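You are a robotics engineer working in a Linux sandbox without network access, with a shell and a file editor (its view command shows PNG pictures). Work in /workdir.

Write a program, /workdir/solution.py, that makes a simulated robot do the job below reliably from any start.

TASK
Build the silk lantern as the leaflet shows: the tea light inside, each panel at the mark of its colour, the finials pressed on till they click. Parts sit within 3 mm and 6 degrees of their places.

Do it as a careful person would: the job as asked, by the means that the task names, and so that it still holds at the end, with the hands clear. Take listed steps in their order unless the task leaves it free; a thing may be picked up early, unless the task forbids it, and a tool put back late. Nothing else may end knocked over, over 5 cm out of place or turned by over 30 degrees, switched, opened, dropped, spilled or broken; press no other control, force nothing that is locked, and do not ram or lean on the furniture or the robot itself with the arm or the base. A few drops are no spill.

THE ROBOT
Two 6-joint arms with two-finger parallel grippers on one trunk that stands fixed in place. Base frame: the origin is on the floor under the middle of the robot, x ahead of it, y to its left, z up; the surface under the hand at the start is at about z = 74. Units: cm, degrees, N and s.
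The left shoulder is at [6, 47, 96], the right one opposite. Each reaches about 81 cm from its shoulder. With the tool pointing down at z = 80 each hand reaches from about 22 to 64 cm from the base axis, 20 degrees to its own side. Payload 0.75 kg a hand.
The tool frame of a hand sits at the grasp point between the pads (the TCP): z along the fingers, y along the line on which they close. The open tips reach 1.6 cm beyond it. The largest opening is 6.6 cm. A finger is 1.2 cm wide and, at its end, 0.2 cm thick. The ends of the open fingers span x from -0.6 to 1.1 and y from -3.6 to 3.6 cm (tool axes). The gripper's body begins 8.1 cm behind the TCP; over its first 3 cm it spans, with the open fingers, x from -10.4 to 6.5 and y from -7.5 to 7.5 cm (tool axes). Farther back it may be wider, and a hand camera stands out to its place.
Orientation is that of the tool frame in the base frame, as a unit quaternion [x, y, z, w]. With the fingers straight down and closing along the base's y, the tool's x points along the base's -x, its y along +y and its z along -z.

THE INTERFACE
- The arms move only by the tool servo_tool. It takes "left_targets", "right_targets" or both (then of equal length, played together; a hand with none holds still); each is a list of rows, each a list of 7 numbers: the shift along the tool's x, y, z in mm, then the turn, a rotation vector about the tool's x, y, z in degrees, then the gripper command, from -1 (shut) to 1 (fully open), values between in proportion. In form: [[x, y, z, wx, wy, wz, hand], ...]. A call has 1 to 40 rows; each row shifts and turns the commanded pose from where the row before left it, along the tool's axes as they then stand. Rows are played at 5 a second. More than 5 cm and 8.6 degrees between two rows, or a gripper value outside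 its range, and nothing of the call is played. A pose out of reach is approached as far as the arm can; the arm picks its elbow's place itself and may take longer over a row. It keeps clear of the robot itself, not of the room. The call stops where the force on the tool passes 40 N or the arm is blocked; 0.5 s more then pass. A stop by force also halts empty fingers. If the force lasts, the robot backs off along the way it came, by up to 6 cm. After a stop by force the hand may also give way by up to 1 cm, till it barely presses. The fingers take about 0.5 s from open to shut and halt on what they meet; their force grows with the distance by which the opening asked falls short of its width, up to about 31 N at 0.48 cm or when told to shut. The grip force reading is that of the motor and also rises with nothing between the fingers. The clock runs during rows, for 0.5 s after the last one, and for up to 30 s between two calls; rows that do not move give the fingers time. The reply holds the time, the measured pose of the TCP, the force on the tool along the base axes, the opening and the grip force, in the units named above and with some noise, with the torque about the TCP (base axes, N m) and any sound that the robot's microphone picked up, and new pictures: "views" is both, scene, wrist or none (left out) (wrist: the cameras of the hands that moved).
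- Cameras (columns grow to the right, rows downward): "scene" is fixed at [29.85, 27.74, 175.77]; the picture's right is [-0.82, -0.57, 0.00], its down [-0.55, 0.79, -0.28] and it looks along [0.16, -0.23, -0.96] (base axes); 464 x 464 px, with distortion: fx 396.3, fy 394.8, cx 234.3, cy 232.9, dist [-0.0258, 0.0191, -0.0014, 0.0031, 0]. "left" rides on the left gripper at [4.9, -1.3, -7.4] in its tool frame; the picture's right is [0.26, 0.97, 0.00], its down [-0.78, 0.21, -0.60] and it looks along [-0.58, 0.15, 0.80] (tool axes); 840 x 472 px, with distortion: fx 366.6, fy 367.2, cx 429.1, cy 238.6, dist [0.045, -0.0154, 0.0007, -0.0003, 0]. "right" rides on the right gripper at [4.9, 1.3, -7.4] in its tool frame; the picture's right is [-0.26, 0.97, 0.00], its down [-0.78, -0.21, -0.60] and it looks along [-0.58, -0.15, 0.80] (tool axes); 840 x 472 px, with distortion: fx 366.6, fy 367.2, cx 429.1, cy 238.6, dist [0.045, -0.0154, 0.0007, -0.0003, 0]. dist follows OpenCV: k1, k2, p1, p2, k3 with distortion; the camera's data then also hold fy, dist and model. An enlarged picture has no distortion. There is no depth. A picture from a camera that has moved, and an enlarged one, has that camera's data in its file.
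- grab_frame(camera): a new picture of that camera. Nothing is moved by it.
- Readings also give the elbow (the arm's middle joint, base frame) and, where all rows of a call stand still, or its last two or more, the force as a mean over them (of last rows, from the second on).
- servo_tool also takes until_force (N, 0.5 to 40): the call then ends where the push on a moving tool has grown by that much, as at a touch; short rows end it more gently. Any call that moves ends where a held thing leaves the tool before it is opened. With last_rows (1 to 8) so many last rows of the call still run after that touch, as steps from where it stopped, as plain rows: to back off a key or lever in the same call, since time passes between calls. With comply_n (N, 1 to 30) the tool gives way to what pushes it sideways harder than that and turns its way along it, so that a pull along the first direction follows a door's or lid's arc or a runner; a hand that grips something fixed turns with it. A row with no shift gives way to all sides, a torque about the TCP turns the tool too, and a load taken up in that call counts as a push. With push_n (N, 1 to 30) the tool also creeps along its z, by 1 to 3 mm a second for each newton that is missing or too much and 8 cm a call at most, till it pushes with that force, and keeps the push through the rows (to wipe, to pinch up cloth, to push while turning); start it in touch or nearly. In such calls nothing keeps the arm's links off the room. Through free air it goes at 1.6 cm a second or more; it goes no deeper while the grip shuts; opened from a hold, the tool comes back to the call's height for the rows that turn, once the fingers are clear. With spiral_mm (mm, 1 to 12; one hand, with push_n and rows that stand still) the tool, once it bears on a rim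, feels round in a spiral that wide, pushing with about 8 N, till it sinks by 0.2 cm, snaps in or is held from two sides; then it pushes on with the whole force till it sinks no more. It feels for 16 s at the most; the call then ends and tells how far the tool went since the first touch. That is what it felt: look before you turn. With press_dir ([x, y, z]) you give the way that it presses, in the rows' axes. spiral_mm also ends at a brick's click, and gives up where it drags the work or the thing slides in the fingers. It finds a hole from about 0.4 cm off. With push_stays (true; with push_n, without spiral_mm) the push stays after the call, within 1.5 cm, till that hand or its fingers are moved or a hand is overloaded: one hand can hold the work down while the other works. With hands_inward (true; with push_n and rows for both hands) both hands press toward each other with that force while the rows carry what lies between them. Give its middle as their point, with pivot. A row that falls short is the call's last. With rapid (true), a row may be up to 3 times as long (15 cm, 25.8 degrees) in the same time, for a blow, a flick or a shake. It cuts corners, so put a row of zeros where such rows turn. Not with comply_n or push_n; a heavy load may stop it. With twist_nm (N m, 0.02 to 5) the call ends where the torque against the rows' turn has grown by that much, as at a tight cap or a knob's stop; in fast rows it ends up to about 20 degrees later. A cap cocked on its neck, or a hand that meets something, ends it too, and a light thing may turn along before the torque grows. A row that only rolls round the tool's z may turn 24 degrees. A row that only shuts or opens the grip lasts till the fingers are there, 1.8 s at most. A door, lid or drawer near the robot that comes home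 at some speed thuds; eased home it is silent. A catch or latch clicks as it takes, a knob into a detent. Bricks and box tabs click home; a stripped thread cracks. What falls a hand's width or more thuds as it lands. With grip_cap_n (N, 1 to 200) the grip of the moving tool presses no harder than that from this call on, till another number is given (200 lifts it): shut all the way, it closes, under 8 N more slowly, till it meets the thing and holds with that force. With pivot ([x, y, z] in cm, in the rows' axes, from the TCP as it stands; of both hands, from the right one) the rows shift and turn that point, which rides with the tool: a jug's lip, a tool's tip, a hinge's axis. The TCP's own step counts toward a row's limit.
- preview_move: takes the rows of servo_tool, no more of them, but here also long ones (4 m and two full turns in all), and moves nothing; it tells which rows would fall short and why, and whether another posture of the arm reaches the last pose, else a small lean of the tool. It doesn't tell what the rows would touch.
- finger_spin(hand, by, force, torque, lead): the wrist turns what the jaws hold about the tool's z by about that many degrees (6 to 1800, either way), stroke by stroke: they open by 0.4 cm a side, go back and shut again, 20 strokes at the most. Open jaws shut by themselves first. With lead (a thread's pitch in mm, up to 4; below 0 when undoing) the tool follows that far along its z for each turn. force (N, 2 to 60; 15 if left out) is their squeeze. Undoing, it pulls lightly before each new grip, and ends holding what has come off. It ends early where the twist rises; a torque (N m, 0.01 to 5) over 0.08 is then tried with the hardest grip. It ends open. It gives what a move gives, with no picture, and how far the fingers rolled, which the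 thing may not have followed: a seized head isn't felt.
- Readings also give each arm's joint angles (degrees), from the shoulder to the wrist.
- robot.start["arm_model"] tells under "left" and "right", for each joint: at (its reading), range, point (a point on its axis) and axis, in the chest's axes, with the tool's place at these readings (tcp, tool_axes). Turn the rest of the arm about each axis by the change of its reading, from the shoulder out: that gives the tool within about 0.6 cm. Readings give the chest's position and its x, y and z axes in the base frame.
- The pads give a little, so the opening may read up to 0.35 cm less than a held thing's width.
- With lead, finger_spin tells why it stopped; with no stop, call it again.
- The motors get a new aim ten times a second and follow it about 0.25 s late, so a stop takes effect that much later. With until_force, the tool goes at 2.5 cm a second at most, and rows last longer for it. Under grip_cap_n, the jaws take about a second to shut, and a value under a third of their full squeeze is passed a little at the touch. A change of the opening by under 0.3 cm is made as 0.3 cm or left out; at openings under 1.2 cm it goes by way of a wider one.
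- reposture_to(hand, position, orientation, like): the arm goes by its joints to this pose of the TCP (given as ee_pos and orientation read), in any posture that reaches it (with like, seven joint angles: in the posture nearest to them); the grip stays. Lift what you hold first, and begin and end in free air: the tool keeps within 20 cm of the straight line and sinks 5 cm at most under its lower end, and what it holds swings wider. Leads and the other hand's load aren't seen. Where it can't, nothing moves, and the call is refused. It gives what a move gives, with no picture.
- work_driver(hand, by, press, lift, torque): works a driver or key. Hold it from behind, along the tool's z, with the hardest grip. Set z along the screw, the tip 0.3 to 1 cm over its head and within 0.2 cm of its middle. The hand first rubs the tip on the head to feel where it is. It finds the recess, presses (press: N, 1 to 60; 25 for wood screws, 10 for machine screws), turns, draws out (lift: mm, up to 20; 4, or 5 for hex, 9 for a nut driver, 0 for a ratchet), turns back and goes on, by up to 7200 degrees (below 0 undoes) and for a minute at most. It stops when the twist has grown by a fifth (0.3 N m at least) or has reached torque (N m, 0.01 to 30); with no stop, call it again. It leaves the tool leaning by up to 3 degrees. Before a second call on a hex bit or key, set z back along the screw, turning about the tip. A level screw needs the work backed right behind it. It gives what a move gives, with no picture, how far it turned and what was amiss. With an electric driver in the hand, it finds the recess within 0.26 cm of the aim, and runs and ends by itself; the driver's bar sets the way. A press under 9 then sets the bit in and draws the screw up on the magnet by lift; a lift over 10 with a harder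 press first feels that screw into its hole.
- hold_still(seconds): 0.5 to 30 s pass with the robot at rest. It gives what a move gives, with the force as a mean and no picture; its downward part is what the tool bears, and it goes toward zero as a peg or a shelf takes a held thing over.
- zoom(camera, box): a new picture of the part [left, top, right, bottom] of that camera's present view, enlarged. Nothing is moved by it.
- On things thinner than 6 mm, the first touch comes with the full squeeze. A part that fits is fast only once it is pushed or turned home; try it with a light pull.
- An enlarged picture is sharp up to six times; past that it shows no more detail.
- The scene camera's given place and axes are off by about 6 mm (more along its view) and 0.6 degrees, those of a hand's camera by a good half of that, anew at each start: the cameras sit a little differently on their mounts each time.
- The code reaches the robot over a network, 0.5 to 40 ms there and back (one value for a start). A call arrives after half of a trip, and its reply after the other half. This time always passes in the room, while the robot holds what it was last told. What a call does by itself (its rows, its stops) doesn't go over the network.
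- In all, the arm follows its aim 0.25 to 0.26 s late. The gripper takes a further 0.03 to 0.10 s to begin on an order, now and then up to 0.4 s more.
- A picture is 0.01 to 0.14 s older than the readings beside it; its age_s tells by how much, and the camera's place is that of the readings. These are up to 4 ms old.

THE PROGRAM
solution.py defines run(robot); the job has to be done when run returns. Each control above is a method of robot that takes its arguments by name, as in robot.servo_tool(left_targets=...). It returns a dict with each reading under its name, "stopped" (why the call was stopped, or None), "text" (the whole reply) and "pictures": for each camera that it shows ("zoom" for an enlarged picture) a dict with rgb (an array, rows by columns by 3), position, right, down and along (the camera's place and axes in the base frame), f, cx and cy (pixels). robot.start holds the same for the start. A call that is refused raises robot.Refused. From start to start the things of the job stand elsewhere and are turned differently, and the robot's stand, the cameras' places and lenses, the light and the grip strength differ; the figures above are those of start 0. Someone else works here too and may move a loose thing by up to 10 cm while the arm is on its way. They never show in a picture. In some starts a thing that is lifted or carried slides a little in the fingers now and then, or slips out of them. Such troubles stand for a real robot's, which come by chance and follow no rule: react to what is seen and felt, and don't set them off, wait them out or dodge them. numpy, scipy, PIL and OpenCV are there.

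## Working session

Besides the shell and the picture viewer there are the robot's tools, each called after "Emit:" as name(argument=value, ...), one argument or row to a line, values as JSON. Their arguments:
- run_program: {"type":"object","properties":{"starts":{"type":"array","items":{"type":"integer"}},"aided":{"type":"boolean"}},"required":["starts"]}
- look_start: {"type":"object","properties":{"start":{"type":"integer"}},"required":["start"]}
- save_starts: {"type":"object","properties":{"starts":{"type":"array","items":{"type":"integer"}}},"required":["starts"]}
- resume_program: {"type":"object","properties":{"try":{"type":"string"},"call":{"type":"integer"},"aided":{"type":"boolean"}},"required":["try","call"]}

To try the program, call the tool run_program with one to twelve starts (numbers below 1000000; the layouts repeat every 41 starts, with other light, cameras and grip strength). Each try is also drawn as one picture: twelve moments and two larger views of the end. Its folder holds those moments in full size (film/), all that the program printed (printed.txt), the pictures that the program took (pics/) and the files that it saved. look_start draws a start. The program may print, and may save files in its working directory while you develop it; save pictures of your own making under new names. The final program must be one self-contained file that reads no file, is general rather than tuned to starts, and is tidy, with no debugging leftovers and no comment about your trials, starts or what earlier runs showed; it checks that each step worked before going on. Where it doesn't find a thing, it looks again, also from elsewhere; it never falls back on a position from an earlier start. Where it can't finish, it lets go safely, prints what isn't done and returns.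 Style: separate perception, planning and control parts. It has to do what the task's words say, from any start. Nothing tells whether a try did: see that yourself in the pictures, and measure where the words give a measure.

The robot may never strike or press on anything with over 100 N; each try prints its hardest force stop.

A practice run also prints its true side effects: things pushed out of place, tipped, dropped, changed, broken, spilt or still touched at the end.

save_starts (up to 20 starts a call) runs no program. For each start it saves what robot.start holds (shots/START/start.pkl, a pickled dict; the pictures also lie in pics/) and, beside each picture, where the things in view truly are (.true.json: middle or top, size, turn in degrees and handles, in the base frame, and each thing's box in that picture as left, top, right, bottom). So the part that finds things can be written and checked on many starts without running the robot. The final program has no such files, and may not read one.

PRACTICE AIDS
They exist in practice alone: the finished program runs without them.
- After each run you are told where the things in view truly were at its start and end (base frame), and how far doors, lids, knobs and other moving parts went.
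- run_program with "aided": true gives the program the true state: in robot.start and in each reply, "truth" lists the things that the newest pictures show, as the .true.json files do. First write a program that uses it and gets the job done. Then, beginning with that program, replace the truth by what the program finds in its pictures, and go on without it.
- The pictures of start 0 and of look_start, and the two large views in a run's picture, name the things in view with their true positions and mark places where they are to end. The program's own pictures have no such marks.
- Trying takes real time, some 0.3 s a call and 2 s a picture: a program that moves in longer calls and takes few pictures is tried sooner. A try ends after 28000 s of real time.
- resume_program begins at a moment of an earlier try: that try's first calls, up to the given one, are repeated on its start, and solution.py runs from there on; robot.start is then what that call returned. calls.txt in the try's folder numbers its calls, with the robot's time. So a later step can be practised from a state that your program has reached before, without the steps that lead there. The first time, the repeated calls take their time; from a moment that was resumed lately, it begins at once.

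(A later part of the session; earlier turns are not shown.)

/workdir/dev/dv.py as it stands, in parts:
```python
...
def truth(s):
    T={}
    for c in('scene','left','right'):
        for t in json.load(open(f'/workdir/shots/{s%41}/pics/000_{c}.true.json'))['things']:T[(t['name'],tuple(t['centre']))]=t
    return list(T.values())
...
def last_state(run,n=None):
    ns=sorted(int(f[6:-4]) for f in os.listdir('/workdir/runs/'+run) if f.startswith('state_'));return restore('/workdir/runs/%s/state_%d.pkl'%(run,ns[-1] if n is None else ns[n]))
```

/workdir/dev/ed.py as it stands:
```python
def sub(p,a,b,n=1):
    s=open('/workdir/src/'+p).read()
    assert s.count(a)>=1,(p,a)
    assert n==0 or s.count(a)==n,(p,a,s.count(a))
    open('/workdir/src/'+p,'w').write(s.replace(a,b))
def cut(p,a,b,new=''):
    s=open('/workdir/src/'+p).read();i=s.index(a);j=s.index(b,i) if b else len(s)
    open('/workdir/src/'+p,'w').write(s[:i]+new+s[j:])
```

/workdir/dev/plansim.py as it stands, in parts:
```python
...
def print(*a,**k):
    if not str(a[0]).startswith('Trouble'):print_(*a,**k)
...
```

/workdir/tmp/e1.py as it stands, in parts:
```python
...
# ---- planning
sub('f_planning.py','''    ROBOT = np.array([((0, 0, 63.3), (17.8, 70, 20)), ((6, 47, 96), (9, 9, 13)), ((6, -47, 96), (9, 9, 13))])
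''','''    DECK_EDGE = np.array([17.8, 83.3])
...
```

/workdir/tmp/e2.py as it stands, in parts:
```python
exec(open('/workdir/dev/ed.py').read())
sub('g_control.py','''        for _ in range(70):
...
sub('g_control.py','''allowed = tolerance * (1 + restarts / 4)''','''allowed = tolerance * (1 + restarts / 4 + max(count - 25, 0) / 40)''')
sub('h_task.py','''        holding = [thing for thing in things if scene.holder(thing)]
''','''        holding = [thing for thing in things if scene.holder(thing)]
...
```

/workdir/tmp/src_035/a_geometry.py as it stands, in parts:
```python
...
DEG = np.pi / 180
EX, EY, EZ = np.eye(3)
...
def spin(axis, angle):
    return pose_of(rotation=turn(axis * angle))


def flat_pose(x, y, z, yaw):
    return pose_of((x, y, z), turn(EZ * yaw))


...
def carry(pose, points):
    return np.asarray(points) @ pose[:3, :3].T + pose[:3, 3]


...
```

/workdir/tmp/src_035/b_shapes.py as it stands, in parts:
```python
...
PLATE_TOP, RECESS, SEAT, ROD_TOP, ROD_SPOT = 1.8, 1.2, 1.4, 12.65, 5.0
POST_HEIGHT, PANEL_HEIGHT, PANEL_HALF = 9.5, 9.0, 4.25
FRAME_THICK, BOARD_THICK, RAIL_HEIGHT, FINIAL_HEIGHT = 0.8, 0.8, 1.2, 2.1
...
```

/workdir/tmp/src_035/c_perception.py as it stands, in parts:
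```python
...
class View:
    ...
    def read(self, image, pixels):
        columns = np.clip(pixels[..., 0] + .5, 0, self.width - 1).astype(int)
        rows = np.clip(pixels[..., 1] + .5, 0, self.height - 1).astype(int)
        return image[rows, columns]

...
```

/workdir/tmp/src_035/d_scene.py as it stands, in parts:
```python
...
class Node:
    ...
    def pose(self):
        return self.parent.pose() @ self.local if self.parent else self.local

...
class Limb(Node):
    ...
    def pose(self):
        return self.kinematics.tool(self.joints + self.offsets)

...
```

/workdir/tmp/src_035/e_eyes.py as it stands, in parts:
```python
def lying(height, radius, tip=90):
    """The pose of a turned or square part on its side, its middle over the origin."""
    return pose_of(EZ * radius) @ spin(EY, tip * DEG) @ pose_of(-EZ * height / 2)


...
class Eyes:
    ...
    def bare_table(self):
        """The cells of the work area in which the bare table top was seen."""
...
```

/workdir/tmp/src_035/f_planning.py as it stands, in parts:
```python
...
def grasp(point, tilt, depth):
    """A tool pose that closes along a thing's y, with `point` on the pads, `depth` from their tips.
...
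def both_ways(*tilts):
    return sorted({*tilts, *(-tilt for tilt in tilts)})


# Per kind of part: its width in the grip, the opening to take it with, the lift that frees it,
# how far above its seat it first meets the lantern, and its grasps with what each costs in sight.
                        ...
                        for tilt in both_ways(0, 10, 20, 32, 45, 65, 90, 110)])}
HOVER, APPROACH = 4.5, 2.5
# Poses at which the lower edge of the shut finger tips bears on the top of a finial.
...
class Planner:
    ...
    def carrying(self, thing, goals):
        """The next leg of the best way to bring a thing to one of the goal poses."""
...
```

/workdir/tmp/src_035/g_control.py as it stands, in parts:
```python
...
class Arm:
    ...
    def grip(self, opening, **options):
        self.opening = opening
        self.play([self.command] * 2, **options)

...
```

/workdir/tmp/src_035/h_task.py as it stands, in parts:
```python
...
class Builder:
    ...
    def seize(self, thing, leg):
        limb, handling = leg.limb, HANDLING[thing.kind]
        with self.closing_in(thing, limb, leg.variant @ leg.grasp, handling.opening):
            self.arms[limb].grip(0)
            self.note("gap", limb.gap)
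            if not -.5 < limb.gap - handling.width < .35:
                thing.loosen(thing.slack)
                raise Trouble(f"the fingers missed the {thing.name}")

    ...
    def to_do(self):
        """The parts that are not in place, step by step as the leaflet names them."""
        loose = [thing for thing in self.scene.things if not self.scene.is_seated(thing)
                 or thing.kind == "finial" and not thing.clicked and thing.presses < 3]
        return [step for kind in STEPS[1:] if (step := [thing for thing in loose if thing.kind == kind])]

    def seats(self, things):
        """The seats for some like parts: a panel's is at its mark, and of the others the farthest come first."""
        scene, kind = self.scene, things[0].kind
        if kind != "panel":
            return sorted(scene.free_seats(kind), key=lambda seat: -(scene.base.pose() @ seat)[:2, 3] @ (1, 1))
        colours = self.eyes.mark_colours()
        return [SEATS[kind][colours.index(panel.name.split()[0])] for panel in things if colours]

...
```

```bash
cd /workdir; cat src/a_geometry.py; cat src/d_scene.py
```

```text
"""Builds the silk lantern: tea light, four posts, four panels, top frame, four finials.

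The parts of the program:
  geometry    poses and the kinematics of the arms
  shapes      models of the parts and of the hand
  perception  fits the models to the hand cameras' pictures; a Kalman filter holds
              the poses of all things together with the errors of the arms' readings
  planning    grasps, resting places and paths that are in reach and clear
  control     moves the arms and makes up for the friction of their joints
  task        the steps of the leaflet, each one checked before the next

Lengths are in cm and angles in radians. A pose is a 4 x 4 matrix.
"""
import itertools
from collections import namedtuple
from contextlib import contextmanager, suppress

import cv2
import numpy as np
from scipy.ndimage import gaussian_filter1d
from scipy.optimize import lsq_linear
from scipy.spatial.transform import Rotation

# =============================================================================
# Geometry
# =============================================================================

DEG = np.pi / 180
EX, EY, EZ = np.eye(3)
norm = np.linalg.norm


def turn(rotvec):
    return cv2.Rodrigues(np.asarray(rotvec, float))[0]


def rotvec(rotation):
    return Rotation.from_matrix(rotation).as_rotvec()


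def pose_of(position=(0, 0, 0), rotation=None):
    pose = np.eye(4)
    pose[:3, 3] = position
    if rotation is not None:
        pose[:3, :3] = rotation
    return pose


def spin(axis, angle):
    return pose_of(rotation=turn(axis * angle))


def flat_pose(x, y, z, yaw):
    return pose_of((x, y, z), turn(EZ * yaw))


def inverse(pose):
    rotation = pose[:3, :3].T
    return pose_of(-rotation @ pose[:3, 3], rotation)


def carry(pose, points):
    return np.asarray(points) @ pose[:3, :3].T + pose[:3, 3]


def shifted(pose, shift):
    return pose_of(pose[:3, 3] + shift, pose[:3, :3])


def nudged(pose, step):
    """The pose shifted by step[:3] and turned by step[3:] about its own origin."""
    return pose_of(pose[:3, 3] + step[:3], turn(step[3:]) @ pose[:3, :3])


def step_between(start, end):
    return np.r_[end[:3, 3] - start[:3, 3], rotvec(end[:3, :3] @ start[:3, :3].T)]


def lever(offset):
    """Maps a step at one point of a body to the step at the point `offset` further on."""
    x, y, z = offset
    matrix = np.eye(6)
    matrix[:3, 3:] = [[0, z, -y], [-z, 0, x], [y, -x, 0]]
    return matrix


def both_axes(rotation):
    return np.kron(np.eye(2), rotation)


def yaw_of(pose):
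    return np.arctan2(pose[1, 0], pose[0, 0])


def tilt_of(pose):
    return np.arccos(np.clip(pose[2, 2], -1, 1))


def wrapped(angle, period=2 * np.pi):
    return (angle + period / 2) % period - period / 2


def between(start, end, part):
    return nudged(start, part * step_between(start, end))


class Kinematics:
    """One arm: waist, shoulder, elbow, forearm roll, wrist pitch and wrist roll."""

    AXES = np.array([EZ, EY, EY, EZ, EY, EZ])
    LINKS = np.array([[0, 0, 0], [6, 0, 30], [0, 0, 30], [0, 0, 0], [0, 0, 20], [0, 0, 0.]])
    LOW = np.array([-170, -95, 26, -170, 14, -165]) * DEG
    HIGH = np.array([170, 68.5, 150, 170, 120, 165]) * DEG
    SPAN = 60.1

    def __init__(self, name):
        self.side = 1 if name == "left" else -1
        self.shoulder = np.array([6, 47 * self.side, 96.])
        self.signs = np.array([-self.side, 1, 1, -self.side, 1, -self.side])

    def from_readings(self, degrees):
        return np.delete(degrees, 2) * self.signs * DEG

    def to_readings(self, joints):
        return np.insert(joints * self.signs / DEG, 2, 0)

    def chain(self, joints):
        """The tool's pose and its Jacobian."""
        rotation, point, axes, points = np.eye(3), self.shoulder, [], []
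        for angle, axis, link in zip(joints, self.AXES, self.LINKS):
            axes.append(rotation @ axis)
            points.append(point)
            rotation = rotation @ turn(axis * angle)
            point = point + rotation @ link
        jacobian = np.c_[np.cross(axes, point - np.array(points)), axes].T
        return pose_of(point, rotation), jacobian

    def tool(self, joints):
        return self.chain(joints)[0]

    def wrist(self, poses):
        """Where the wrist is, seen from the shoulder."""
        return poses[..., :3, 3] - self.LINKS[4, 2] * poses[..., :3, 2] - self.shoulder

    def solve(self, poses):
        """The joint angles for one or many tool poses; NaN where one is too far away."""
        upper, fore = norm(self.LINKS[1]), norm(self.LINKS[2])
        kink = np.arctan2(self.LINKS[1, 0], self.LINKS[1, 2])
        x, y, z = np.moveaxis(self.wrist(poses), -1, 0)
        cosine = (x * x + y * y + z * z - upper ** 2 - fore ** 2) / (2 * upper * fore)
        waist, bend = np.arctan2(y, x), np.arccos(np.where(np.abs(cosine) <= 1, cosine, np.nan))
        lean = np.arctan2(np.hypot(x, y), z) - np.arctan2(fore * np.sin(bend), upper + fore * cosine)
        cw, sw, cp, sp = np.cos(waist), np.sin(waist), np.cos(lean + bend), np.sin(lean + bend)
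        forearm = np.stack([cw * cp, sw * cp, -sp, -sw, cw, 0 * sw, cw * sp, sw * sp, cp], axis=-1)
        m = forearm.reshape(*waist.shape, 3, 3) @ poses[..., :3, :3]
        return np.stack([waist, lean - kink, bend + kink, np.arctan2(m[..., 1, 2], m[..., 0, 2]),
                         np.arccos(np.clip(m[..., 2, 2], -1, 1)),
                         np.arctan2(m[..., 2, 1], -m[..., 2, 0])], axis=-1)

    def margin(self, joints):
        """How far the joints are inside their working range; negative outside it."""
        return np.nan_to_num(np.minimum(joints - self.LOW, self.HIGH - joints).min(axis=-1), nan=-1.)


def doubt(shift, angle, offset=(0, 0, 0)):
    """The covariance of a pose that lies at `offset` from a point known to so many cm and degrees."""
    root = lever(offset) * np.r_[np.broadcast_to(shift, 3), np.broadcast_to(angle, 3) * DEG]
    return root @ root.T


class Node:
    """A pose that the filter estimates, relative to its parent or else to the robot's base."""

    def __init__(self, scene):
        self.scene, self.parent, self.local = scene, None, np.eye(4)
        self.block = slice(6 * len(scene.nodes), 6 * len(scene.nodes) + 6)
        scene.nodes.append(self)
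        scene.covariance = np.pad(scene.covariance, (0, 6))

    def pose(self):
        return self.parent.pose() @ self.local if self.parent else self.local

    def jacobian(self):
        """The step of the pose for a step of the filter's state."""
        if self.parent:
            rotation = self.parent.pose()[:3, :3]
            jacobian = lever(rotation @ self.local[:3, 3]) @ self.parent.jacobian()
        else:
            rotation, jacobian = np.eye(3), np.zeros((6, len(self.scene.covariance)))
        jacobian[:, self.block] = both_axes(rotation)
        return jacobian

    def correct(self, step):
        self.local = nudged(self.local, step)

    def fade(self, keep):
        self.scene.covariance[self.block] *= keep
        self.scene.covariance[:, self.block] *= keep

    def loosen(self, spread):
        self.scene.covariance[self.block, self.block] += spread

    def reset(self, parent, local, spread):
        self.parent, self.local = parent, local
        self.fade(0)
        self.loosen(spread)


class Thing(Node):
    """A part of the lantern. Its slack is how far it may shift without being lost from sight.

    It is settled once it has clicked home or further parts have been built onto it.
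    """

    def __init__(self, scene, name, kind, shape):
        super().__init__(scene)
        self.name, self.kind, self.shape = name, kind, shape
        self.known = self.studied = self.settled = self.clicked = False
        self.slack = self.last_seen = self.seat = None
        self.insertions = self.presses = 0

    def put(self, parent, local, spread, slack):
        """Enters a pose. A round thing's turn about its own axis is left alone."""
        keep = np.eye(6)
        keep[3:, 3:] -= self.shape.round * np.outer(local[:3, 2], local[:3, 2])
        self.reset(parent, local, keep @ spread @ keep)
        self.known, self.slack = True, keep @ slack @ keep

    def forget(self):
        self.known, self.studied, self.last_seen = False, False, self.centre()

    def centre(self):
        return carry(self.pose(), self.shape.middle)


class Limb(Node):
    """An arm's readings and their errors: an offset in each joint, a little flex, the camera's mount."""

    OFFSETS = np.array([1., .7, .7, 2.2, 1.5, 3.]) * DEG
    FLEX = doubt(.08, .2)

    def __init__(self, scene, name, start):
        super().__init__(scene)
        self.name, self.kinematics = name, Kinematics(name)
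        self.offsets, self.joints = np.zeros(6), None
        self.loosen(np.diag(self.OFFSETS ** 2))
        self.tool, self.camera, self.fingers = Node(scene), Node(scene), Node(scene)
        self.tool.reset(self, np.eye(4), self.FLEX)
        self.fingers.reset(self.tool, np.eye(4), doubt(.03, .1))
        picture = start["pictures"][name]
        axes = Rotation.from_matrix(np.array([picture[axis] for axis in ("right", "down", "along")]).T)
        mount = inverse(self.read_pose(start)) @ pose_of(picture["position"], axes.as_matrix())
        self.camera.reset(self.tool, mount, doubt(.35, .3))
        self.read(start)

    def read_pose(self, reply):
        return pose_of(reply[self.name + "_ee_pos"],
                       Rotation.from_quat(reply[self.name + "_orientation"]).as_matrix())

    def read(self, reply):
        """Takes the joint angles from a reply; they and the pose are both rounded, so both are used."""
        rough = self.kinematics.from_readings(reply[self.name + "_joint angles"])
        pose, jacobian = self.kinematics.chain(rough)
        weights = np.diag(doubt(.005, .04)) ** -.5
        self.assume(rough + np.linalg.lstsq(
            np.vstack([jacobian * weights[:, None], np.eye(6) / (.03 * DEG)]),
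            np.r_[step_between(pose, self.read_pose(reply)) * weights, np.zeros(6)], rcond=None)[0])
        self.gap = reply[self.name + "_finger_gap"]
        self.force = np.array(reply.get(self.name + "_mean force", reply[self.name + "_wrist_force"]))

    def assume(self, joints):
        """The farther the joints go, the less is known of the flex."""
        if self.joints is not None:
            keep = np.exp(-np.abs(joints - self.joints) @ [1, 1, 1, .5, .5, .3] / (60 * DEG))
            self.tool.local = between(np.eye(4), self.tool.local, keep)
            self.tool.fade(keep)
            self.tool.loosen(self.FLEX * (1 - keep ** 2))
        self.joints = joints

    def pose(self):
        return self.kinematics.tool(self.joints + self.offsets)

    def jacobian(self):
        jacobian = np.zeros((6, len(self.scene.covariance)))
        jacobian[:, self.block] = self.kinematics.chain(self.joints + self.offsets)[1]
        return jacobian

    def correct(self, step):
        self.offsets = self.offsets + step

    def joints_for(self, poses):
        """The joint readings at which the tool truly has these poses."""
        return self.kinematics.solve(poses @ inverse(self.tool.local)) - self.offsets

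    def bearings(self, tool=None):
        """The level directions away from the shoulder and around it at a tool pose, and the distance."""
        away = ((self.tool.pose() if tool is None else tool)[:3, 3] - self.kinematics.shoulder) * (1, 1, 0)
        return away / norm(away), np.cross(EZ, away) / norm(away), norm(away)

    def above(self, tool, height):
        """A pose over another and a little outward, from which shoulder and elbow both go down to it."""
        return shifted(tool, EZ * height + self.bearings(tool)[0] * (.08 + .08 * min(height, 2.5)))

    def tool_at(self, joints):
        return self.kinematics.tool(joints + self.offsets) @ self.tool.local


class Scene:
    """A Kalman filter over the errors of both arms and the poses of all things."""

    def __init__(self, start):
        self.nodes, self.covariance, self.clicked = [], np.zeros((0, 0)), False
        self.limbs = {name: Limb(self, name, start) for name in ("left", "right")}
        post, finial = post_shape(), finial_shape()
        self.base = Thing(self, "base", "base", base_shape())
        self.light = Thing(self, "tea light", "light", light_shape())
        self.posts = [Thing(self, "post", "post", post) for _ in range(4)]
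        self.panels = {colour: Thing(self, colour + " panel", "panel", panel_shape(colour))
                       for colour in COLOURS}
        self.frame = Thing(self, "top frame", "frame", frame_shape())
        self.finials = [Thing(self, "finial", "finial", finial) for _ in range(4)]
        self.things = [node for node in self.nodes if isinstance(node, Thing)]
        self.rails = []

    def read(self, reply):
        for limb in self.limbs.values():
            limb.read(reply)
        self.clicked |= any(sound in str(reply.get("heard")) for sound in ("snap", "click"))

    @contextmanager
    def supposing(self):
        """Whatever is learnt within this block is forgotten after it."""
        covariance, states = self.covariance.copy(), [dict(vars(node)) for node in self.nodes]
        yield
        self.covariance = covariance
        for node, state in zip(self.nodes, states):
            vars(node).update(state)

    def known(self):
        return [thing for thing in self.things if thing.known and (thing.parent is not self.base or self.base.known)]

    def held(self, limb):
        return [thing for thing in self.known() if thing.parent is limb.tool]

    def holder(self, thing):
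        return next((limb for limb in self.limbs.values() if thing.known and thing.parent is limb.tool), None)

    def offset(self, thing, seat):
        """How far a part on the base is beside a seat, above it and turned against it."""
        steps = np.array([step_between(seat, thing.local @ turned) for turned in thing.shape.symmetries])
        step = steps[norm(steps[:, 3:], axis=1).argmin()]
        return norm(step[:2]), step[2], norm(step[3:5] if thing.shape.round else step[3:])

    def sits(self, thing, seat):
        """A part that is home is guided from the sides and cannot sink, so its height tells the most."""
        allowed = (2, 2, np.pi) if thing.settled else (.55, .33, 5.5 * DEG)
        return thing.known and thing.parent is self.base and np.all(np.less(self.offset(thing, seat), allowed))

    def is_seated(self, thing):
        return any(self.sits(thing, seat) for seat in SEATS.get(thing.kind, ()))

    def free_seats(self, kind):
        return [seat for seat in SEATS[kind]
                if not any(self.sits(thing, seat) for thing in self.things if thing.kind == kind)]

    def relative(self, camera, node):
        """A node's pose in a camera's frame, and its Jacobian."""
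        eye, pose = camera.pose(), node.pose()
        jacobian = node.jacobian() - lever(pose[:3, 3] - eye[:3, 3]) @ camera.jacobian()
        return inverse(eye) @ pose, both_axes(eye[:3, :3].T) @ jacobian

    def expect(self, camera, node):
        pose, jacobian = self.relative(camera, node)
        return pose, jacobian @ self.covariance @ jacobian.T

    def leeway(self, camera, node, movers):
        """The doubt that is added to a node's pose if some things may have shifted."""
        jacobian = self.relative(camera, node)[1]
        return sum(jacobian[:, each.block] @ each.slack @ jacobian[:, each.block].T for each in movers)

    def surprise(self, camera, node, fit):
        """Chi-square of a fit against what was expected."""
        pose, spread = self.expect(camera, node)
        away = step_between(pose, fit.pose)
        return away @ np.linalg.solve(np.eye(6) + fit.information @ spread, fit.information) @ away

    def absorb(self, camera, node, fit):
        total = np.zeros(len(self.covariance))
        for _ in range(3):
            pose, jacobian = self.relative(camera, node)
            across = self.covariance @ jacobian.T
            gain = across @ np.linalg.inv(np.eye(6) + fit.information @ jacobian @ across)
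            step = gain @ (fit.information @ (step_between(pose, fit.pose) + jacobian @ total) + fit.pull)
            for each in self.nodes:
                each.correct((step - total)[each.block])
            total = step
        self.covariance -= gain @ fit.information @ across.T
        self.covariance = (self.covariance + self.covariance.T) / 2

    def solids(self, but=()):
        """The boxes and poses of all known things and of both hands. A settled part is taken to be on its seat."""
        solids = [(thing.shape.boxes, self.base.pose() @ thing.seat if thing.settled else thing.pose())
                  for thing in self.known() if thing not in but]
        solids += [(RAILS.boxes, pose) for pose in self.rails]
        return solids + [(Gripper.boxes(limb.gap), limb.tool.pose())
                         for limb in self.limbs.values() if limb not in but]
```

```bash
cd /workdir; cat > tmp/e40.py <<'E'
exec(open('/workdir/dev/ed.py').read())
cut('f_planning.py','# Per kind of part: its width','HOVER, APPROACH','''# Per kind of part: its width in the grip, the opening to take it with, the squeeze that it bears,
# the lift that frees it, how far above its seat it first meets the lantern, the play that it has there,
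# and its grasps with what each costs in sight or in risk when the part is put in.
Handling = namedtuple("Handling", "width opening squeeze lift entry play grasps")
FIRM = 200
HANDLING = {
    "base": Handling(.6, 2.6, FIRM, 1., 0, 0,
                     [(flat_pose(ROD_SPOT, ROD_SPOT, 0, k * np.pi / 4) @ grasp(EZ * z, tilt, .6), z / 4)
                      for z in (9, 12.2) for k in range(8) for tilt in (-25, 0, 15, 30, 45)]),
    "light": Handling(3.8, 5.4, 12, 1.5, PLATE_TOP - RECESS, .08,
                      [(grasp(EZ * 1.4, tilt, .55), 0) for tilt in both_ways(0, 10, 20, 30, 45, 90)]),
    "post": Handling(2.2, 4.2, FIRM, 1.5, ROD_TOP - SEAT, .06,
                     [(grasp(EZ * 8.2, tilt, .9), max(0, -8 - tilt, tilt - 20) / 15)
                      for tilt in both_ways(0, 8, 15, 22, 30, 38, 46, 54, 62, 90)]),
    "panel": Handling(.3, 2.4, FIRM, 2.5, SEAT + POST_HEIGHT - PLATE_TOP, .04,
                      [(grasp(np.array([x, 0, 8.3]), tilt, .8), (x + 2) / 5 + max(0, -tilt) / 20)
                       for x in (-2, -1, 0, 1, 2) for tilt in both_ways(0, 10, 20, 30, 40)]),
    "frame": Handling(3.0, 4.4, FIRM, 1.5, ROD_TOP - SEAT - POST_HEIGHT, .06,
                      [(grasp(np.array([0, y, z]), tilt, depth), abs(tilt) / 20 + risk)
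                       for z, depth, risk in ((0, .8, 0), (.45, .35, 5))
                       for y in (5.1, -5.1) for tilt in both_ways(0, 10, 20, 30)]),
    "finial": Handling(1.8, 3.2, FIRM, 1.5, ROD_TOP - SEAT - POST_HEIGHT - FRAME_THICK, .06,
                       [(grasp(EZ * .9, tilt, .65 - min(abs(tilt), 80) / 300), max(0, tilt + 20) / 30)
                        for tilt in both_ways(0, 10, 20, 32, 45, 65, 90, 110)]
                       + [(spin(EX, side * np.pi / 2) @ grasp(EY * side * FINIAL_HEIGHT / 2, 0, .4), 0)
                          for side in (1, -1)])}
''')
sub('h_task.py','self.arms[limb].grip(0)\n','self.arms[limb].grip(0, grip_cap_n=handling.squeeze)\n')
E
python tmp/e40.py
cat > tmp/q4.py <<'E'
exec(open('/workdir/dev/dv.py').read())
P=[]
for s in range(41):
    for t in truth(s):
        if 'finial' in t['name']:P.append((s,*t['centre'],t['tilt'],t['yaw']))
P=np.array(P);R=np.minimum(np.hypot(P[:,1]-6,P[:,2]+47),np.hypot(P[:,1]-6,P[:,2]-47))
print('all',np.percentile(R,[0,25,50,75,90,100]));L=P[:,4]>30
print(np.c_[P[L],R[L]].round(1))
for g,_ in HANDLING['finial'].grasps[-2:]:print(g, carry(g,(.3,0,1.25)))
E
python tmp/q4.py
```

```text
all [38.253 47.86  51.531 55.369 57.481 64.154]
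[[   0.    60.7  -35.8   74.9   90.   -90.    55.8]
 [   1.    60.2  -38.    74.9   90.     9.    54.9]
 [   6.    47.6  -33.2   74.9  125.   155.    43.8]
 [   9.    64.6  -33.2   74.9   88.     3.    60.2]
 [  15.    54.9  -37.    74.9   90.   170.    49.9]
 [  15.    58.5  -36.8   74.9   90.    19.    53.5]
 [  24.    54.4  -28.9   74.9   90.   177.    51.7]
 [  24.    62.9  -28.7   74.9   90.  -160.    59.8]
 [  29.    39.7  -28.9   74.9   90.    21.    38.3]
 [  33.    61.4  -41.3   74.9   90.  -158.    55.7]]
[[-1.    0.    0.    0.3 ]
 [ 0.    0.    1.   -1.25]
 [ 0.    1.   -0.    1.05]
 [ 0.    0.    0.    1.  ]] [0.   0.   1.05]
[[-1.    0.    0.    0.3 ]
 [ 0.    0.   -1.    1.25]
 [ 0.   -1.   -0.    1.05]
 [ 0.    0.    0.    1.  ]] [0.   0.   1.05]
```

```bash
cd /workdir; cat > tmp/q5.py <<'E'
exec(open('/workdir/dev/dv.py').read())
b=last_state('035_start6174');sc,pl=b.scene,b.planner;th=b.to_do()[0][0];seat=b.seats([th])[0]
bare=b.eyes.bare_table();b.eyes.bare_table=lambda:bare.copy()
def desc(leg):
    g=leg.grasp;return ('E' if abs(g[2,1])>.5 else '%+.0f'%(np.arctan2(-g[0,2],-g[2,2])/DEG))+':%.0f'%leg.cost+('*' if leg.goal is None else '')
print(desc(pl.carrying(th,[sc.base.pose()@seat])))
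for R in (45,55,58,60,62,64,66,68,70):
    row=[]
    for yaw in range(0,360,30):
        a=12*DEG;th.local=flat_pose(6+R*np.cos(a),-47+R*np.sin(a),74,a+yaw*DEG)@lying(2.1,.89)
        try:row.append(desc(pl.carrying(th,[sc.base.pose()@seat])))
        except Trouble:row.append('--')
    print(R,' '.join('%9s'%x for x in row),flush=True)
E
time python tmp/q5.py; cat src/e_eyes.py
```

```text
E:10*
45    -90:9*    -90:9*     -45:5     -45:5     -45:5     -45:5      E:9*     -45:5     -45:5     -45:5     -45:5    -90:9*
55      E:9*    +90:9*    +90:9*     -45:5     -45:5     -45:5      E:9*     -45:5     -45:5     -45:5    +90:9*      E:9*
58      E:9*      E:9*    +90:9*    -90:9*     -45:5     -45:5      E:9*     -45:5     -45:5    -90:9*    +90:9*      E:9*
60  -110:10*      E:9*    +90:9*    -90:9*     -45:5     -45:5   +65:10*     -45:5     -45:5    +90:9*    +90:9*      E:9*
62  -110:10*  +110:10*      E:9*    -90:9*     -45:5     -45:5   +65:10*     -45:5     -45:5    +90:9*    +90:9*  +110:10*
64  -110:10*  +110:10*     E:10*     E:10*     E:10*     -45:5   +65:10*     -45:5     E:10*     E:10*     E:10*  +110:10*
66  -110:11*        --     E:10*     E:10*     E:10*     -45:5   +65:11*     -45:5     E:10*     E:10*     E:10*  +110:12*
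68        --        --     E:12*     E:11*     E:12*     -45:6        --     -45:6     E:12*     E:11*     E:12*        --
70        --        --     E:13*        --     E:13*     -45:6        --     -45:6     E:13*        --     E:13*        --


def lying(height, radius, tip=90):
    """The pose of a turned or square part on its side, its middle over the origin."""
    return pose_of(EZ * radius) @ spin(EY, tip * DEG) @ pose_of(-EZ * height / 2)


# The ways in which a thing may rest on the table or on a board: the pose, the doubt in its height
# and in its tilt, and a handicap for the unusual ones.
Rest = namedtuple("Rest", "pose height tilt odds", defaults=(0,))
FLAT, SEATED = Rest(np.eye(4), .02, .1), Rest(np.eye(4), .3, 1.5)
ON_RAILS = Rest(pose_of(EZ * (BOARD_THICK + RAIL_HEIGHT)), .2, 1)
RAISED = pose_of(EZ * BOARD_THICK / 2)
RESTS = {"base": [FLAT],
         "light": [Rest(RAISED, .5, 14), Rest(RAISED @ lying(1.9, 1.9), .5, 10, -.06)],
         "post": [Rest(RAISED, .4, .1), Rest(RAISED @ lying(POST_HEIGHT, 1.1), .5, 5, -.04)],
         "panel": [Rest(pose_of(EZ * BOARD_THICK), .05, 2)],
         "frame": [ON_RAILS, Rest(RAISED, .5, 4, -.04)],
         "finial": [Rest(RAISED, .4, .1), Rest(RAISED @ lying(2.1, .9), .4, 4, -.03),
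                    Rest(RAISED @ lying(2.1, 1.2, 125), .3, 12, -.06)]}
Trial = namedtuple("Trial", "score pose rest fits")
CONFIRMED = {"panel": .68}
WORK_AREA = np.array([(18, -58), (72, 58)])


def resting(pose, rest):
    """The pose of a thing that rests in that way at the same place."""
    return flat_pose(*pose[:2, 3], TABLE, yaw_of(pose)) @ rest.pose


def flat_poses(cloud, z):
    """Poses from rows of x, y and yaw."""
    poses = np.tile(np.eye(4), (len(cloud), 1, 1))
    poses[:, :3, :3] = Rotation.from_rotvec(np.outer(cloud[:, 2], EZ)).as_matrix()
    poses[:, :2, 3], poses[:, 2, 3] = cloud[:, :2], z
    return poses


def table_grid(spacing, z=TABLE):
    axes = [np.arange(low, high, spacing) for low, high in WORK_AREA.T]
    return np.stack(np.meshgrid(*axes, [z], indexing="ij"), axis=-1)[:, :, 0]


class Eyes:
    """Turns pictures into knowledge of the scene."""

    CELL = .5

    def __init__(self, scene):
        self.scene, self.rng = scene, np.random.default_rng(0)
        self.lenses, self.table_views = {}, []
        self.marks = np.zeros((4, len(COLOURS)))

    def view(self, limb, picture):
        """Prepares a picture; the open fingers in the first one tell how the camera is mounted."""
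        view, scene, first = View(picture), self.scene, self.lenses.get(limb.name)
        view.limb, view.joints, view.confirms = limb, limb.joints, set()
        if not first:
            fitter = Fitter(view, Gripper.shape(limb.gap))
            fit = fitter.locate(*scene.expect(limb.camera, limb.fingers), self.rng)
            if fit and fit.matched > .7:
                scene.absorb(limb.camera, limb.fingers, fit)
            self.lenses[limb.name] = view
        tool = inverse(limb.camera.local)
        for side in (1, -1):
            for sections in (Gripper.FINGER, Gripper.KNUCKLE):
                view.cover(carry(tool, Gripper.corners(sections, limb.gap, side)))
        fingers = [(.8, side * (limb.gap / 2 + .3), z) for side in (1, -1) for z in (0, -1, -2)]
        view.balance(first and first.reference, view.project(carry(tool, fingers)))
        self.table_views.append((limb, limb.joints, np.packbits(view.pixels_of("table"), axis=1)))
        return view

    @contextmanager
    def back_to(self, view):
        """Within this block the arm is taken to stand as it did for the picture."""
        now = view.limb.joints
        view.limb.assume(view.joints)
        yield
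        view.limb.assume(now)

    def fitter(self, view, thing):
        back = inverse(view.limb.camera.pose())
        return Fitter(view, thing.shape, [(boxes, back @ pose)
                                          for boxes, pose in self.scene.solids(but=(thing, view.limb))])

    def measure(self, view, thing, movers=()):
        """The fit of a thing near its expected pose; False if it is not there, None if that cannot be told.

        The movers are the things that may have shifted, and the thing with them.
        """
        scene, camera, fitter = self.scene, view.limb.camera, self.fitter(view, thing)
        prior, spread = scene.expect(camera, thing)
        seen, leeway = fitter.samples(prior)[2].sum(), scene.leeway(camera, thing, movers)
        ample = seen > 25 + 16 * thing.shape.radius
        if not ample and (seen < 50 or not movers):
            return None
        fit = fitter.locate(prior, spread + .02 * leeway, self.rng)
        if ample and movers and (not fit or fit.matched < .7 or scene.surprise(camera, thing, fit) > 16):
            wide = fitter.locate(prior, spread + leeway, self.rng)
            if wide and (not fit or wide.matched > fit.matched + .03 + 15 / seen):
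                fit = wide
        self.note(view, thing, fitter, fit)
        if not fit or fit.matched + min(fitter.likeness(fit.pose[None], True)[0][0] - .5, 0) / 2 < .5:
            return False if ample else None
        surprise = scene.surprise(camera, thing, fit)
        if movers and surprise > 16:
            # A jump is believed only if the edges lie clearly better there than part of the way.
            pose = between(prior, fit.pose, 3 / surprise ** .5)
            cautious = fitter.refine(pose, pose, np.zeros((6, 6)))
            if cautious and cautious.matched > fit.matched - .03 - 15 / seen:
                fit = fit._replace(pose=pose, pull=0 * fit.pull)
            elif ample:
                for mover in movers:
                    mover.loosen(mover.slack)
            else:
                return None
        if ample:
            view.confirms.add(thing)
        return fit

    def note(self, view, thing, fitter, fit):
        pass

    def track(self, view, thing):
        """Refines a known thing's pose. False if it is not there, None if the view cannot tell."""
        base = self.scene.base
        fit = self.measure(view, thing, [thing] + [base] * (thing.parent is base and base not in view.confirms))
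        if fit:
            self.accept(view, thing, fit)
        return fit and True

    def accept(self, view, thing, fit):
        self.scene.absorb(view.limb.camera, thing, fit)
        if thing is self.scene.base:
            self.read_marks(view, fit.pose)
        elif thing is self.scene.frame and not thing.parent and (quarter := self.rails_under(view, fit.pose)) is not None:
            self.scene.rails = [resting(thing.pose() @ quarter, ON_RAILS)]

    def read_marks(self, view, base):
        """Counts the colours of the marks on the base, whose pose in the view is given."""
        fitter = self.fitter(view, self.scene.base)
        for votes, quarter in zip(self.marks, QUARTERS):
            points = carry(base @ quarter, [(6.45, y, PLATE_TOP + .03) for y in np.linspace(-1.4, 1.4, 5)])
            pixels = view.project(points[fitter.in_sight(points, base)])
            votes += [view.material(colour, pixels).sum() for colour in COLOURS]

    def rails_under(self, view, frame):
        """The turn against the top frame, whose pose in the view is given, at which rails are seen under it, or None."""
        fitter = Fitter(view, RAILS, [(self.scene.frame.shape.boxes, frame)])
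        fits = [fitter.refine(frame @ quarter, frame @ quarter, doubt(.05, .3)) for quarter in QUARTERS[:2]]
        scores = [fit.matched for fit in fits if fit and fit.seen > 100]
        return QUARTERS[np.argmax(scores)] if len(scores) == 2 and max(scores) > .75 and min(scores) < .55 else None

    def mark_colours(self):
        """The colour on each side of the base, or None while that is in doubt."""
        orders = sorted(itertools.permutations(range(4)), key=lambda order: -self.marks[range(4), order].sum())
        lead = self.marks[range(4), orders[0]].sum() - self.marks[range(4), orders[1]].sum()
        return [COLOURS[k] for k in orders[0]] if lead > 3 else None

    def guesses(self, view, thing, rest, most):
        """A few poses of a thing at rest at which its colours agree with the picture."""
        fitter, shape, rng, count = self.fitter(view, thing), thing.shape, self.rng, 3000
        eye, anchor = view.limb.camera.pose(), shape.material[0]
        rows, columns = np.nonzero(view.pixels_of(anchor))
        if len(rows) < 5:
            return []
        chosen = rng.integers(len(rows), size=count)
        rays = view.rays(np.c_[columns[chosen], rows[chosen]]) @ eye[:3, :3].T
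        spots = carry(rest.pose, shape.spot[rng.choice(np.flatnonzero(shape.material == anchor), count)])
        yaws = rng.uniform(0, 2 * np.pi, count)
        hits = eye[:3, 3] + rays * ((TABLE + spots[:, 2] - eye[2, 3]) / np.minimum(rays[:, 2], -.3))[:, None]
        cloud = np.c_[(hits - Rotation.from_rotvec(np.outer(yaws, EZ)).apply(spots))[:, :2], yaws]
        sizes = max(1, shape.radius / 7) * np.array([1, 1, 1 / (norm(spots[:, :2], axis=1).max() + .3)])
        for jitter, children in ((.5, 25), (.25, 25), (.1, 3), (0, 0)):
            cloud = cloud[np.all((cloud[:, :2] > WORK_AREA[0]) & (cloud[:, :2] < WORK_AREA[1]), axis=1)]
            if not len(cloud):
                return []
            poses = flat_poses(cloud, TABLE) @ rest.pose
            scores, shown = fitter.likeness(inverse(eye) @ poses, exact=not children)
            scores *= np.minimum(shown / .75, 1)
            order = np.argsort(-scores)[:1500]
            leaders = cloud[order[distinct(cloud[order, :2], .6, 50)]]
            if children:
                brood = np.repeat(leaders, children, axis=0)
                cloud = np.vstack([leaders, brood + rng.normal(size=brood.shape) * jitter * sizes])
        order = order[scores[order] > .55]
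        return poses[order[distinct(cloud[order, :2], 1.8, most)]]

    def lay(self, thing, pose, rest):
        """Enters a thing at a guessed pose."""
        if rest is SEATED:
            return self.seat(thing, inverse(self.scene.base.pose()) @ pose)
        turning = 3 + 20 / thing.shape.radius
        offset = pose[:3, 3] - carry(pose, thing.shape.middle)
        thing.put(None, pose, doubt((.6, .6, rest.height), (rest.tilt, rest.tilt, turning), offset),
                  doubt((.4, .4, rest.height / 2), (rest.tilt / 2, rest.tilt / 2, turning / 2), offset))

    def seat(self, thing, seat):
        """Enters a part as sitting on the base."""
        thing.seat = seat
        thing.put(self.scene.base, seat, doubt((.05, .05, .08), (.4, .4, 1.5)), doubt((.1, .1, .4), (1.5, 1.5, 3)))

    def agreement(self, thing, pose, views):
        """How far the colours in all pictures bear out a guess; negative if they tell against it."""
        centre, radius = pose_of(carry(pose, thing.shape.middle)), thing.shape.radius
        cloud = self.rng.normal(size=(80, 3)) * (.35, .35, .3 / radius) * max(1, radius / 6)
        poses, total, weight = centre @ flat_poses(cloud, 0) @ inverse(centre) @ pose, 0, 1
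        for view in views:
            with self.back_to(view):
                fitter, seen = self.fitter(view, thing), inverse(view.limb.camera.pose()) @ poses
            scores, shown = fitter.likeness(seen)
            (score,), (shown,) = fitter.likeness(seen[[np.argmax(scores * np.minimum(shown, .75))]], exact=True)
            total, weight = total + shown ** 2 * (score - .45), weight + shown ** 2
        return total / weight

    def examine(self, thing, pose, rest, views, agreement):
        """Tries a guess: it scores by how well the outline matches in two views, and by its colours."""
        fits, misses = [], 0
        with self.scene.supposing():
            self.lay(thing, pose, rest)
            for view in views:
                with self.back_to(view):
                    fit = self.measure(view, thing)
                    if fit and fit.matched > .55 and self.scene.surprise(view.limb.camera, thing, fit) < 25:
                        self.scene.absorb(view.limb.camera, thing, fit)
                        fits.append((view, fit))
                    elif fit is not None:
                        misses += 1
                if len(fits) > 2 or misses > 2 * len(fits):
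                    break
            pose = thing.pose()
        return Trial((sum(sorted(fit.matched for _, fit in fits)[-2:]) + agreement) / 2, pose, rest, fits)

    def sweep(self, thing, near, views):
        """Tries all directions in which a thing may lie on its side near a pose."""
        centre = carry(near, thing.shape.middle)
        agreement = self.agreement(thing, near, views)
        views = sorted(views, key=lambda view: norm((view.limb.tool_at(view.joints) @ view.limb.camera.local)[:3, 3] - centre))
        return [self.examine(thing, flat_pose(*centre[:2], TABLE, yaw * DEG) @ rest.pose, rest, views, agreement + rest.odds)
                for rest in RESTS[thing.kind][1:] for yaw in range(0, 360, 30)]

    def find(self, things, views, thorough=False):
        """Looks all over some pictures for things of one shape whose poses are unknown.

        The places of promising guesses that could not be confirmed are returned.
        """
        thing, guesses, trials = things[0], [], []
        for rest, view in itertools.product(RESTS[thing.kind], views):
            with self.back_to(view):
                poses = self.guesses(view, thing, rest, len(things) + 1)
            guesses += [(self.agreement(thing, pose, views) + rest.odds, pose, rest, view) for pose in poses
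                        if not self.is_taken(thing, pose)]
        if thing.kind in SEATS and self.scene.base.known:
            poses = [self.scene.base.pose() @ seat for seat in self.scene.free_seats(thing.kind)]
            guesses += [(self.agreement(thing, pose, views), pose, SEATED, views[-1]) for pose in poses]
        if thing is self.scene.base and thing.last_seen is not None:
            guesses.append((.3, thing.pose(), FLAT, views[-1]))
        for agreement, guess, rest, view in sorted(guesses, key=lambda entry: -entry[0]):
            centre = carry(guess, thing.shape.middle)
            nearby = [trial.score for trial in trials if trial.rest is rest
                      and norm(centre - carry(trial.pose, thing.shape.middle)) < 1.5]
            if agreement > .05 and len(trials) < 3 + 5 * len(things) and len(nearby) < 3 and max(nearby, default=0) < .9:
                trials.append(self.examine(thing, guess, rest, sorted(views, key=lambda other: other is not view), agreement))
        best = max(trials, key=lambda trial: trial.score, default=None)
        if thorough and best and best.score < 1:
            trials += self.sweep(thing, best.pose, views)
        trials.sort(key=lambda trial: -trial.score)
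        self.trials = thing, trials
        for trial in trials:
            thing = next((each for each in things if not each.known), None)
            if thing and trial.score > CONFIRMED.get(thing.kind, .8) and (
                    trial.rest is SEATED or not self.is_taken(thing, trial.pose)):
                self.adopt(thing, trial)
        missing = [each for each in things if not each.known]
        return [carry(trial.pose, missing[0].shape.middle) for trial in trials
                if missing and not self.is_taken(missing[0], trial.pose)][:len(missing) + 1]

    def adopt(self, thing, trial):
        """Enters a thing that was found. The base is turned so that its marks are where they were."""
        if thing is self.scene.frame and any(self.rails_under(view, fit.pose) is not None for view, fit in trial.fits):
            trial = trial._replace(pose=resting(trial.pose, ON_RAILS), rest=ON_RAILS)
        self.lay(thing, trial.pose, trial.rest)
        marks, self.marks = self.marks, np.zeros_like(self.marks)
        for view, fit in trial.fits:
            if fit.matched > .72 * max(each.matched for _, each in trial.fits):
                with self.back_to(view):
                    self.accept(view, thing, fit)
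        quarters = np.argmax([np.sum(np.roll(self.marks, -k, axis=0) * marks) for k in range(4)])
        thing.local = thing.local @ QUARTERS[quarters]
        self.marks = marks + np.roll(self.marks, -quarters, axis=0)

    def is_taken(self, thing, pose):
        """Whether the middle of a thing at that pose would lie within another thing."""
        centre = carry(pose, thing.shape.middle)
        return any(np.all(np.abs(carry(inverse(other.pose()), centre) - other.shape.middle)
                          < np.abs(other.shape.point - other.shape.middle).max(axis=0) + (.6, .6, 1.2))
                   for other in self.scene.known())

    def read_cells(self, cells, points):
        index = np.round((points[..., :2] - WORK_AREA[0]) / self.CELL).astype(int).clip(0, np.array(cells.shape) - 1)
        return cells[index[..., 0], index[..., 1]]

    def bare_table(self):
        """The cells of the work area in which the bare table top was seen."""
        cells = table_grid(self.CELL)
        bare = np.zeros(cells.shape[:2], np.uint8)
        for limb, joints, packed in self.table_views:
            lens, table = self.lenses[limb.name], np.unpackbits(packed, axis=1)
            points = carry(inverse(limb.tool_at(joints) @ limb.camera.local), cells)
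            pixels = lens.project(points)
            inside = np.all((pixels > 0) & (pixels < (lens.width, lens.height)), axis=-1) & (points[..., 2] > 1)
            bare |= inside & (lens.read(table, pixels) > 0)
        return bare
real	0m13.930s
user	0m13.830s
sys	0m0.288s
```

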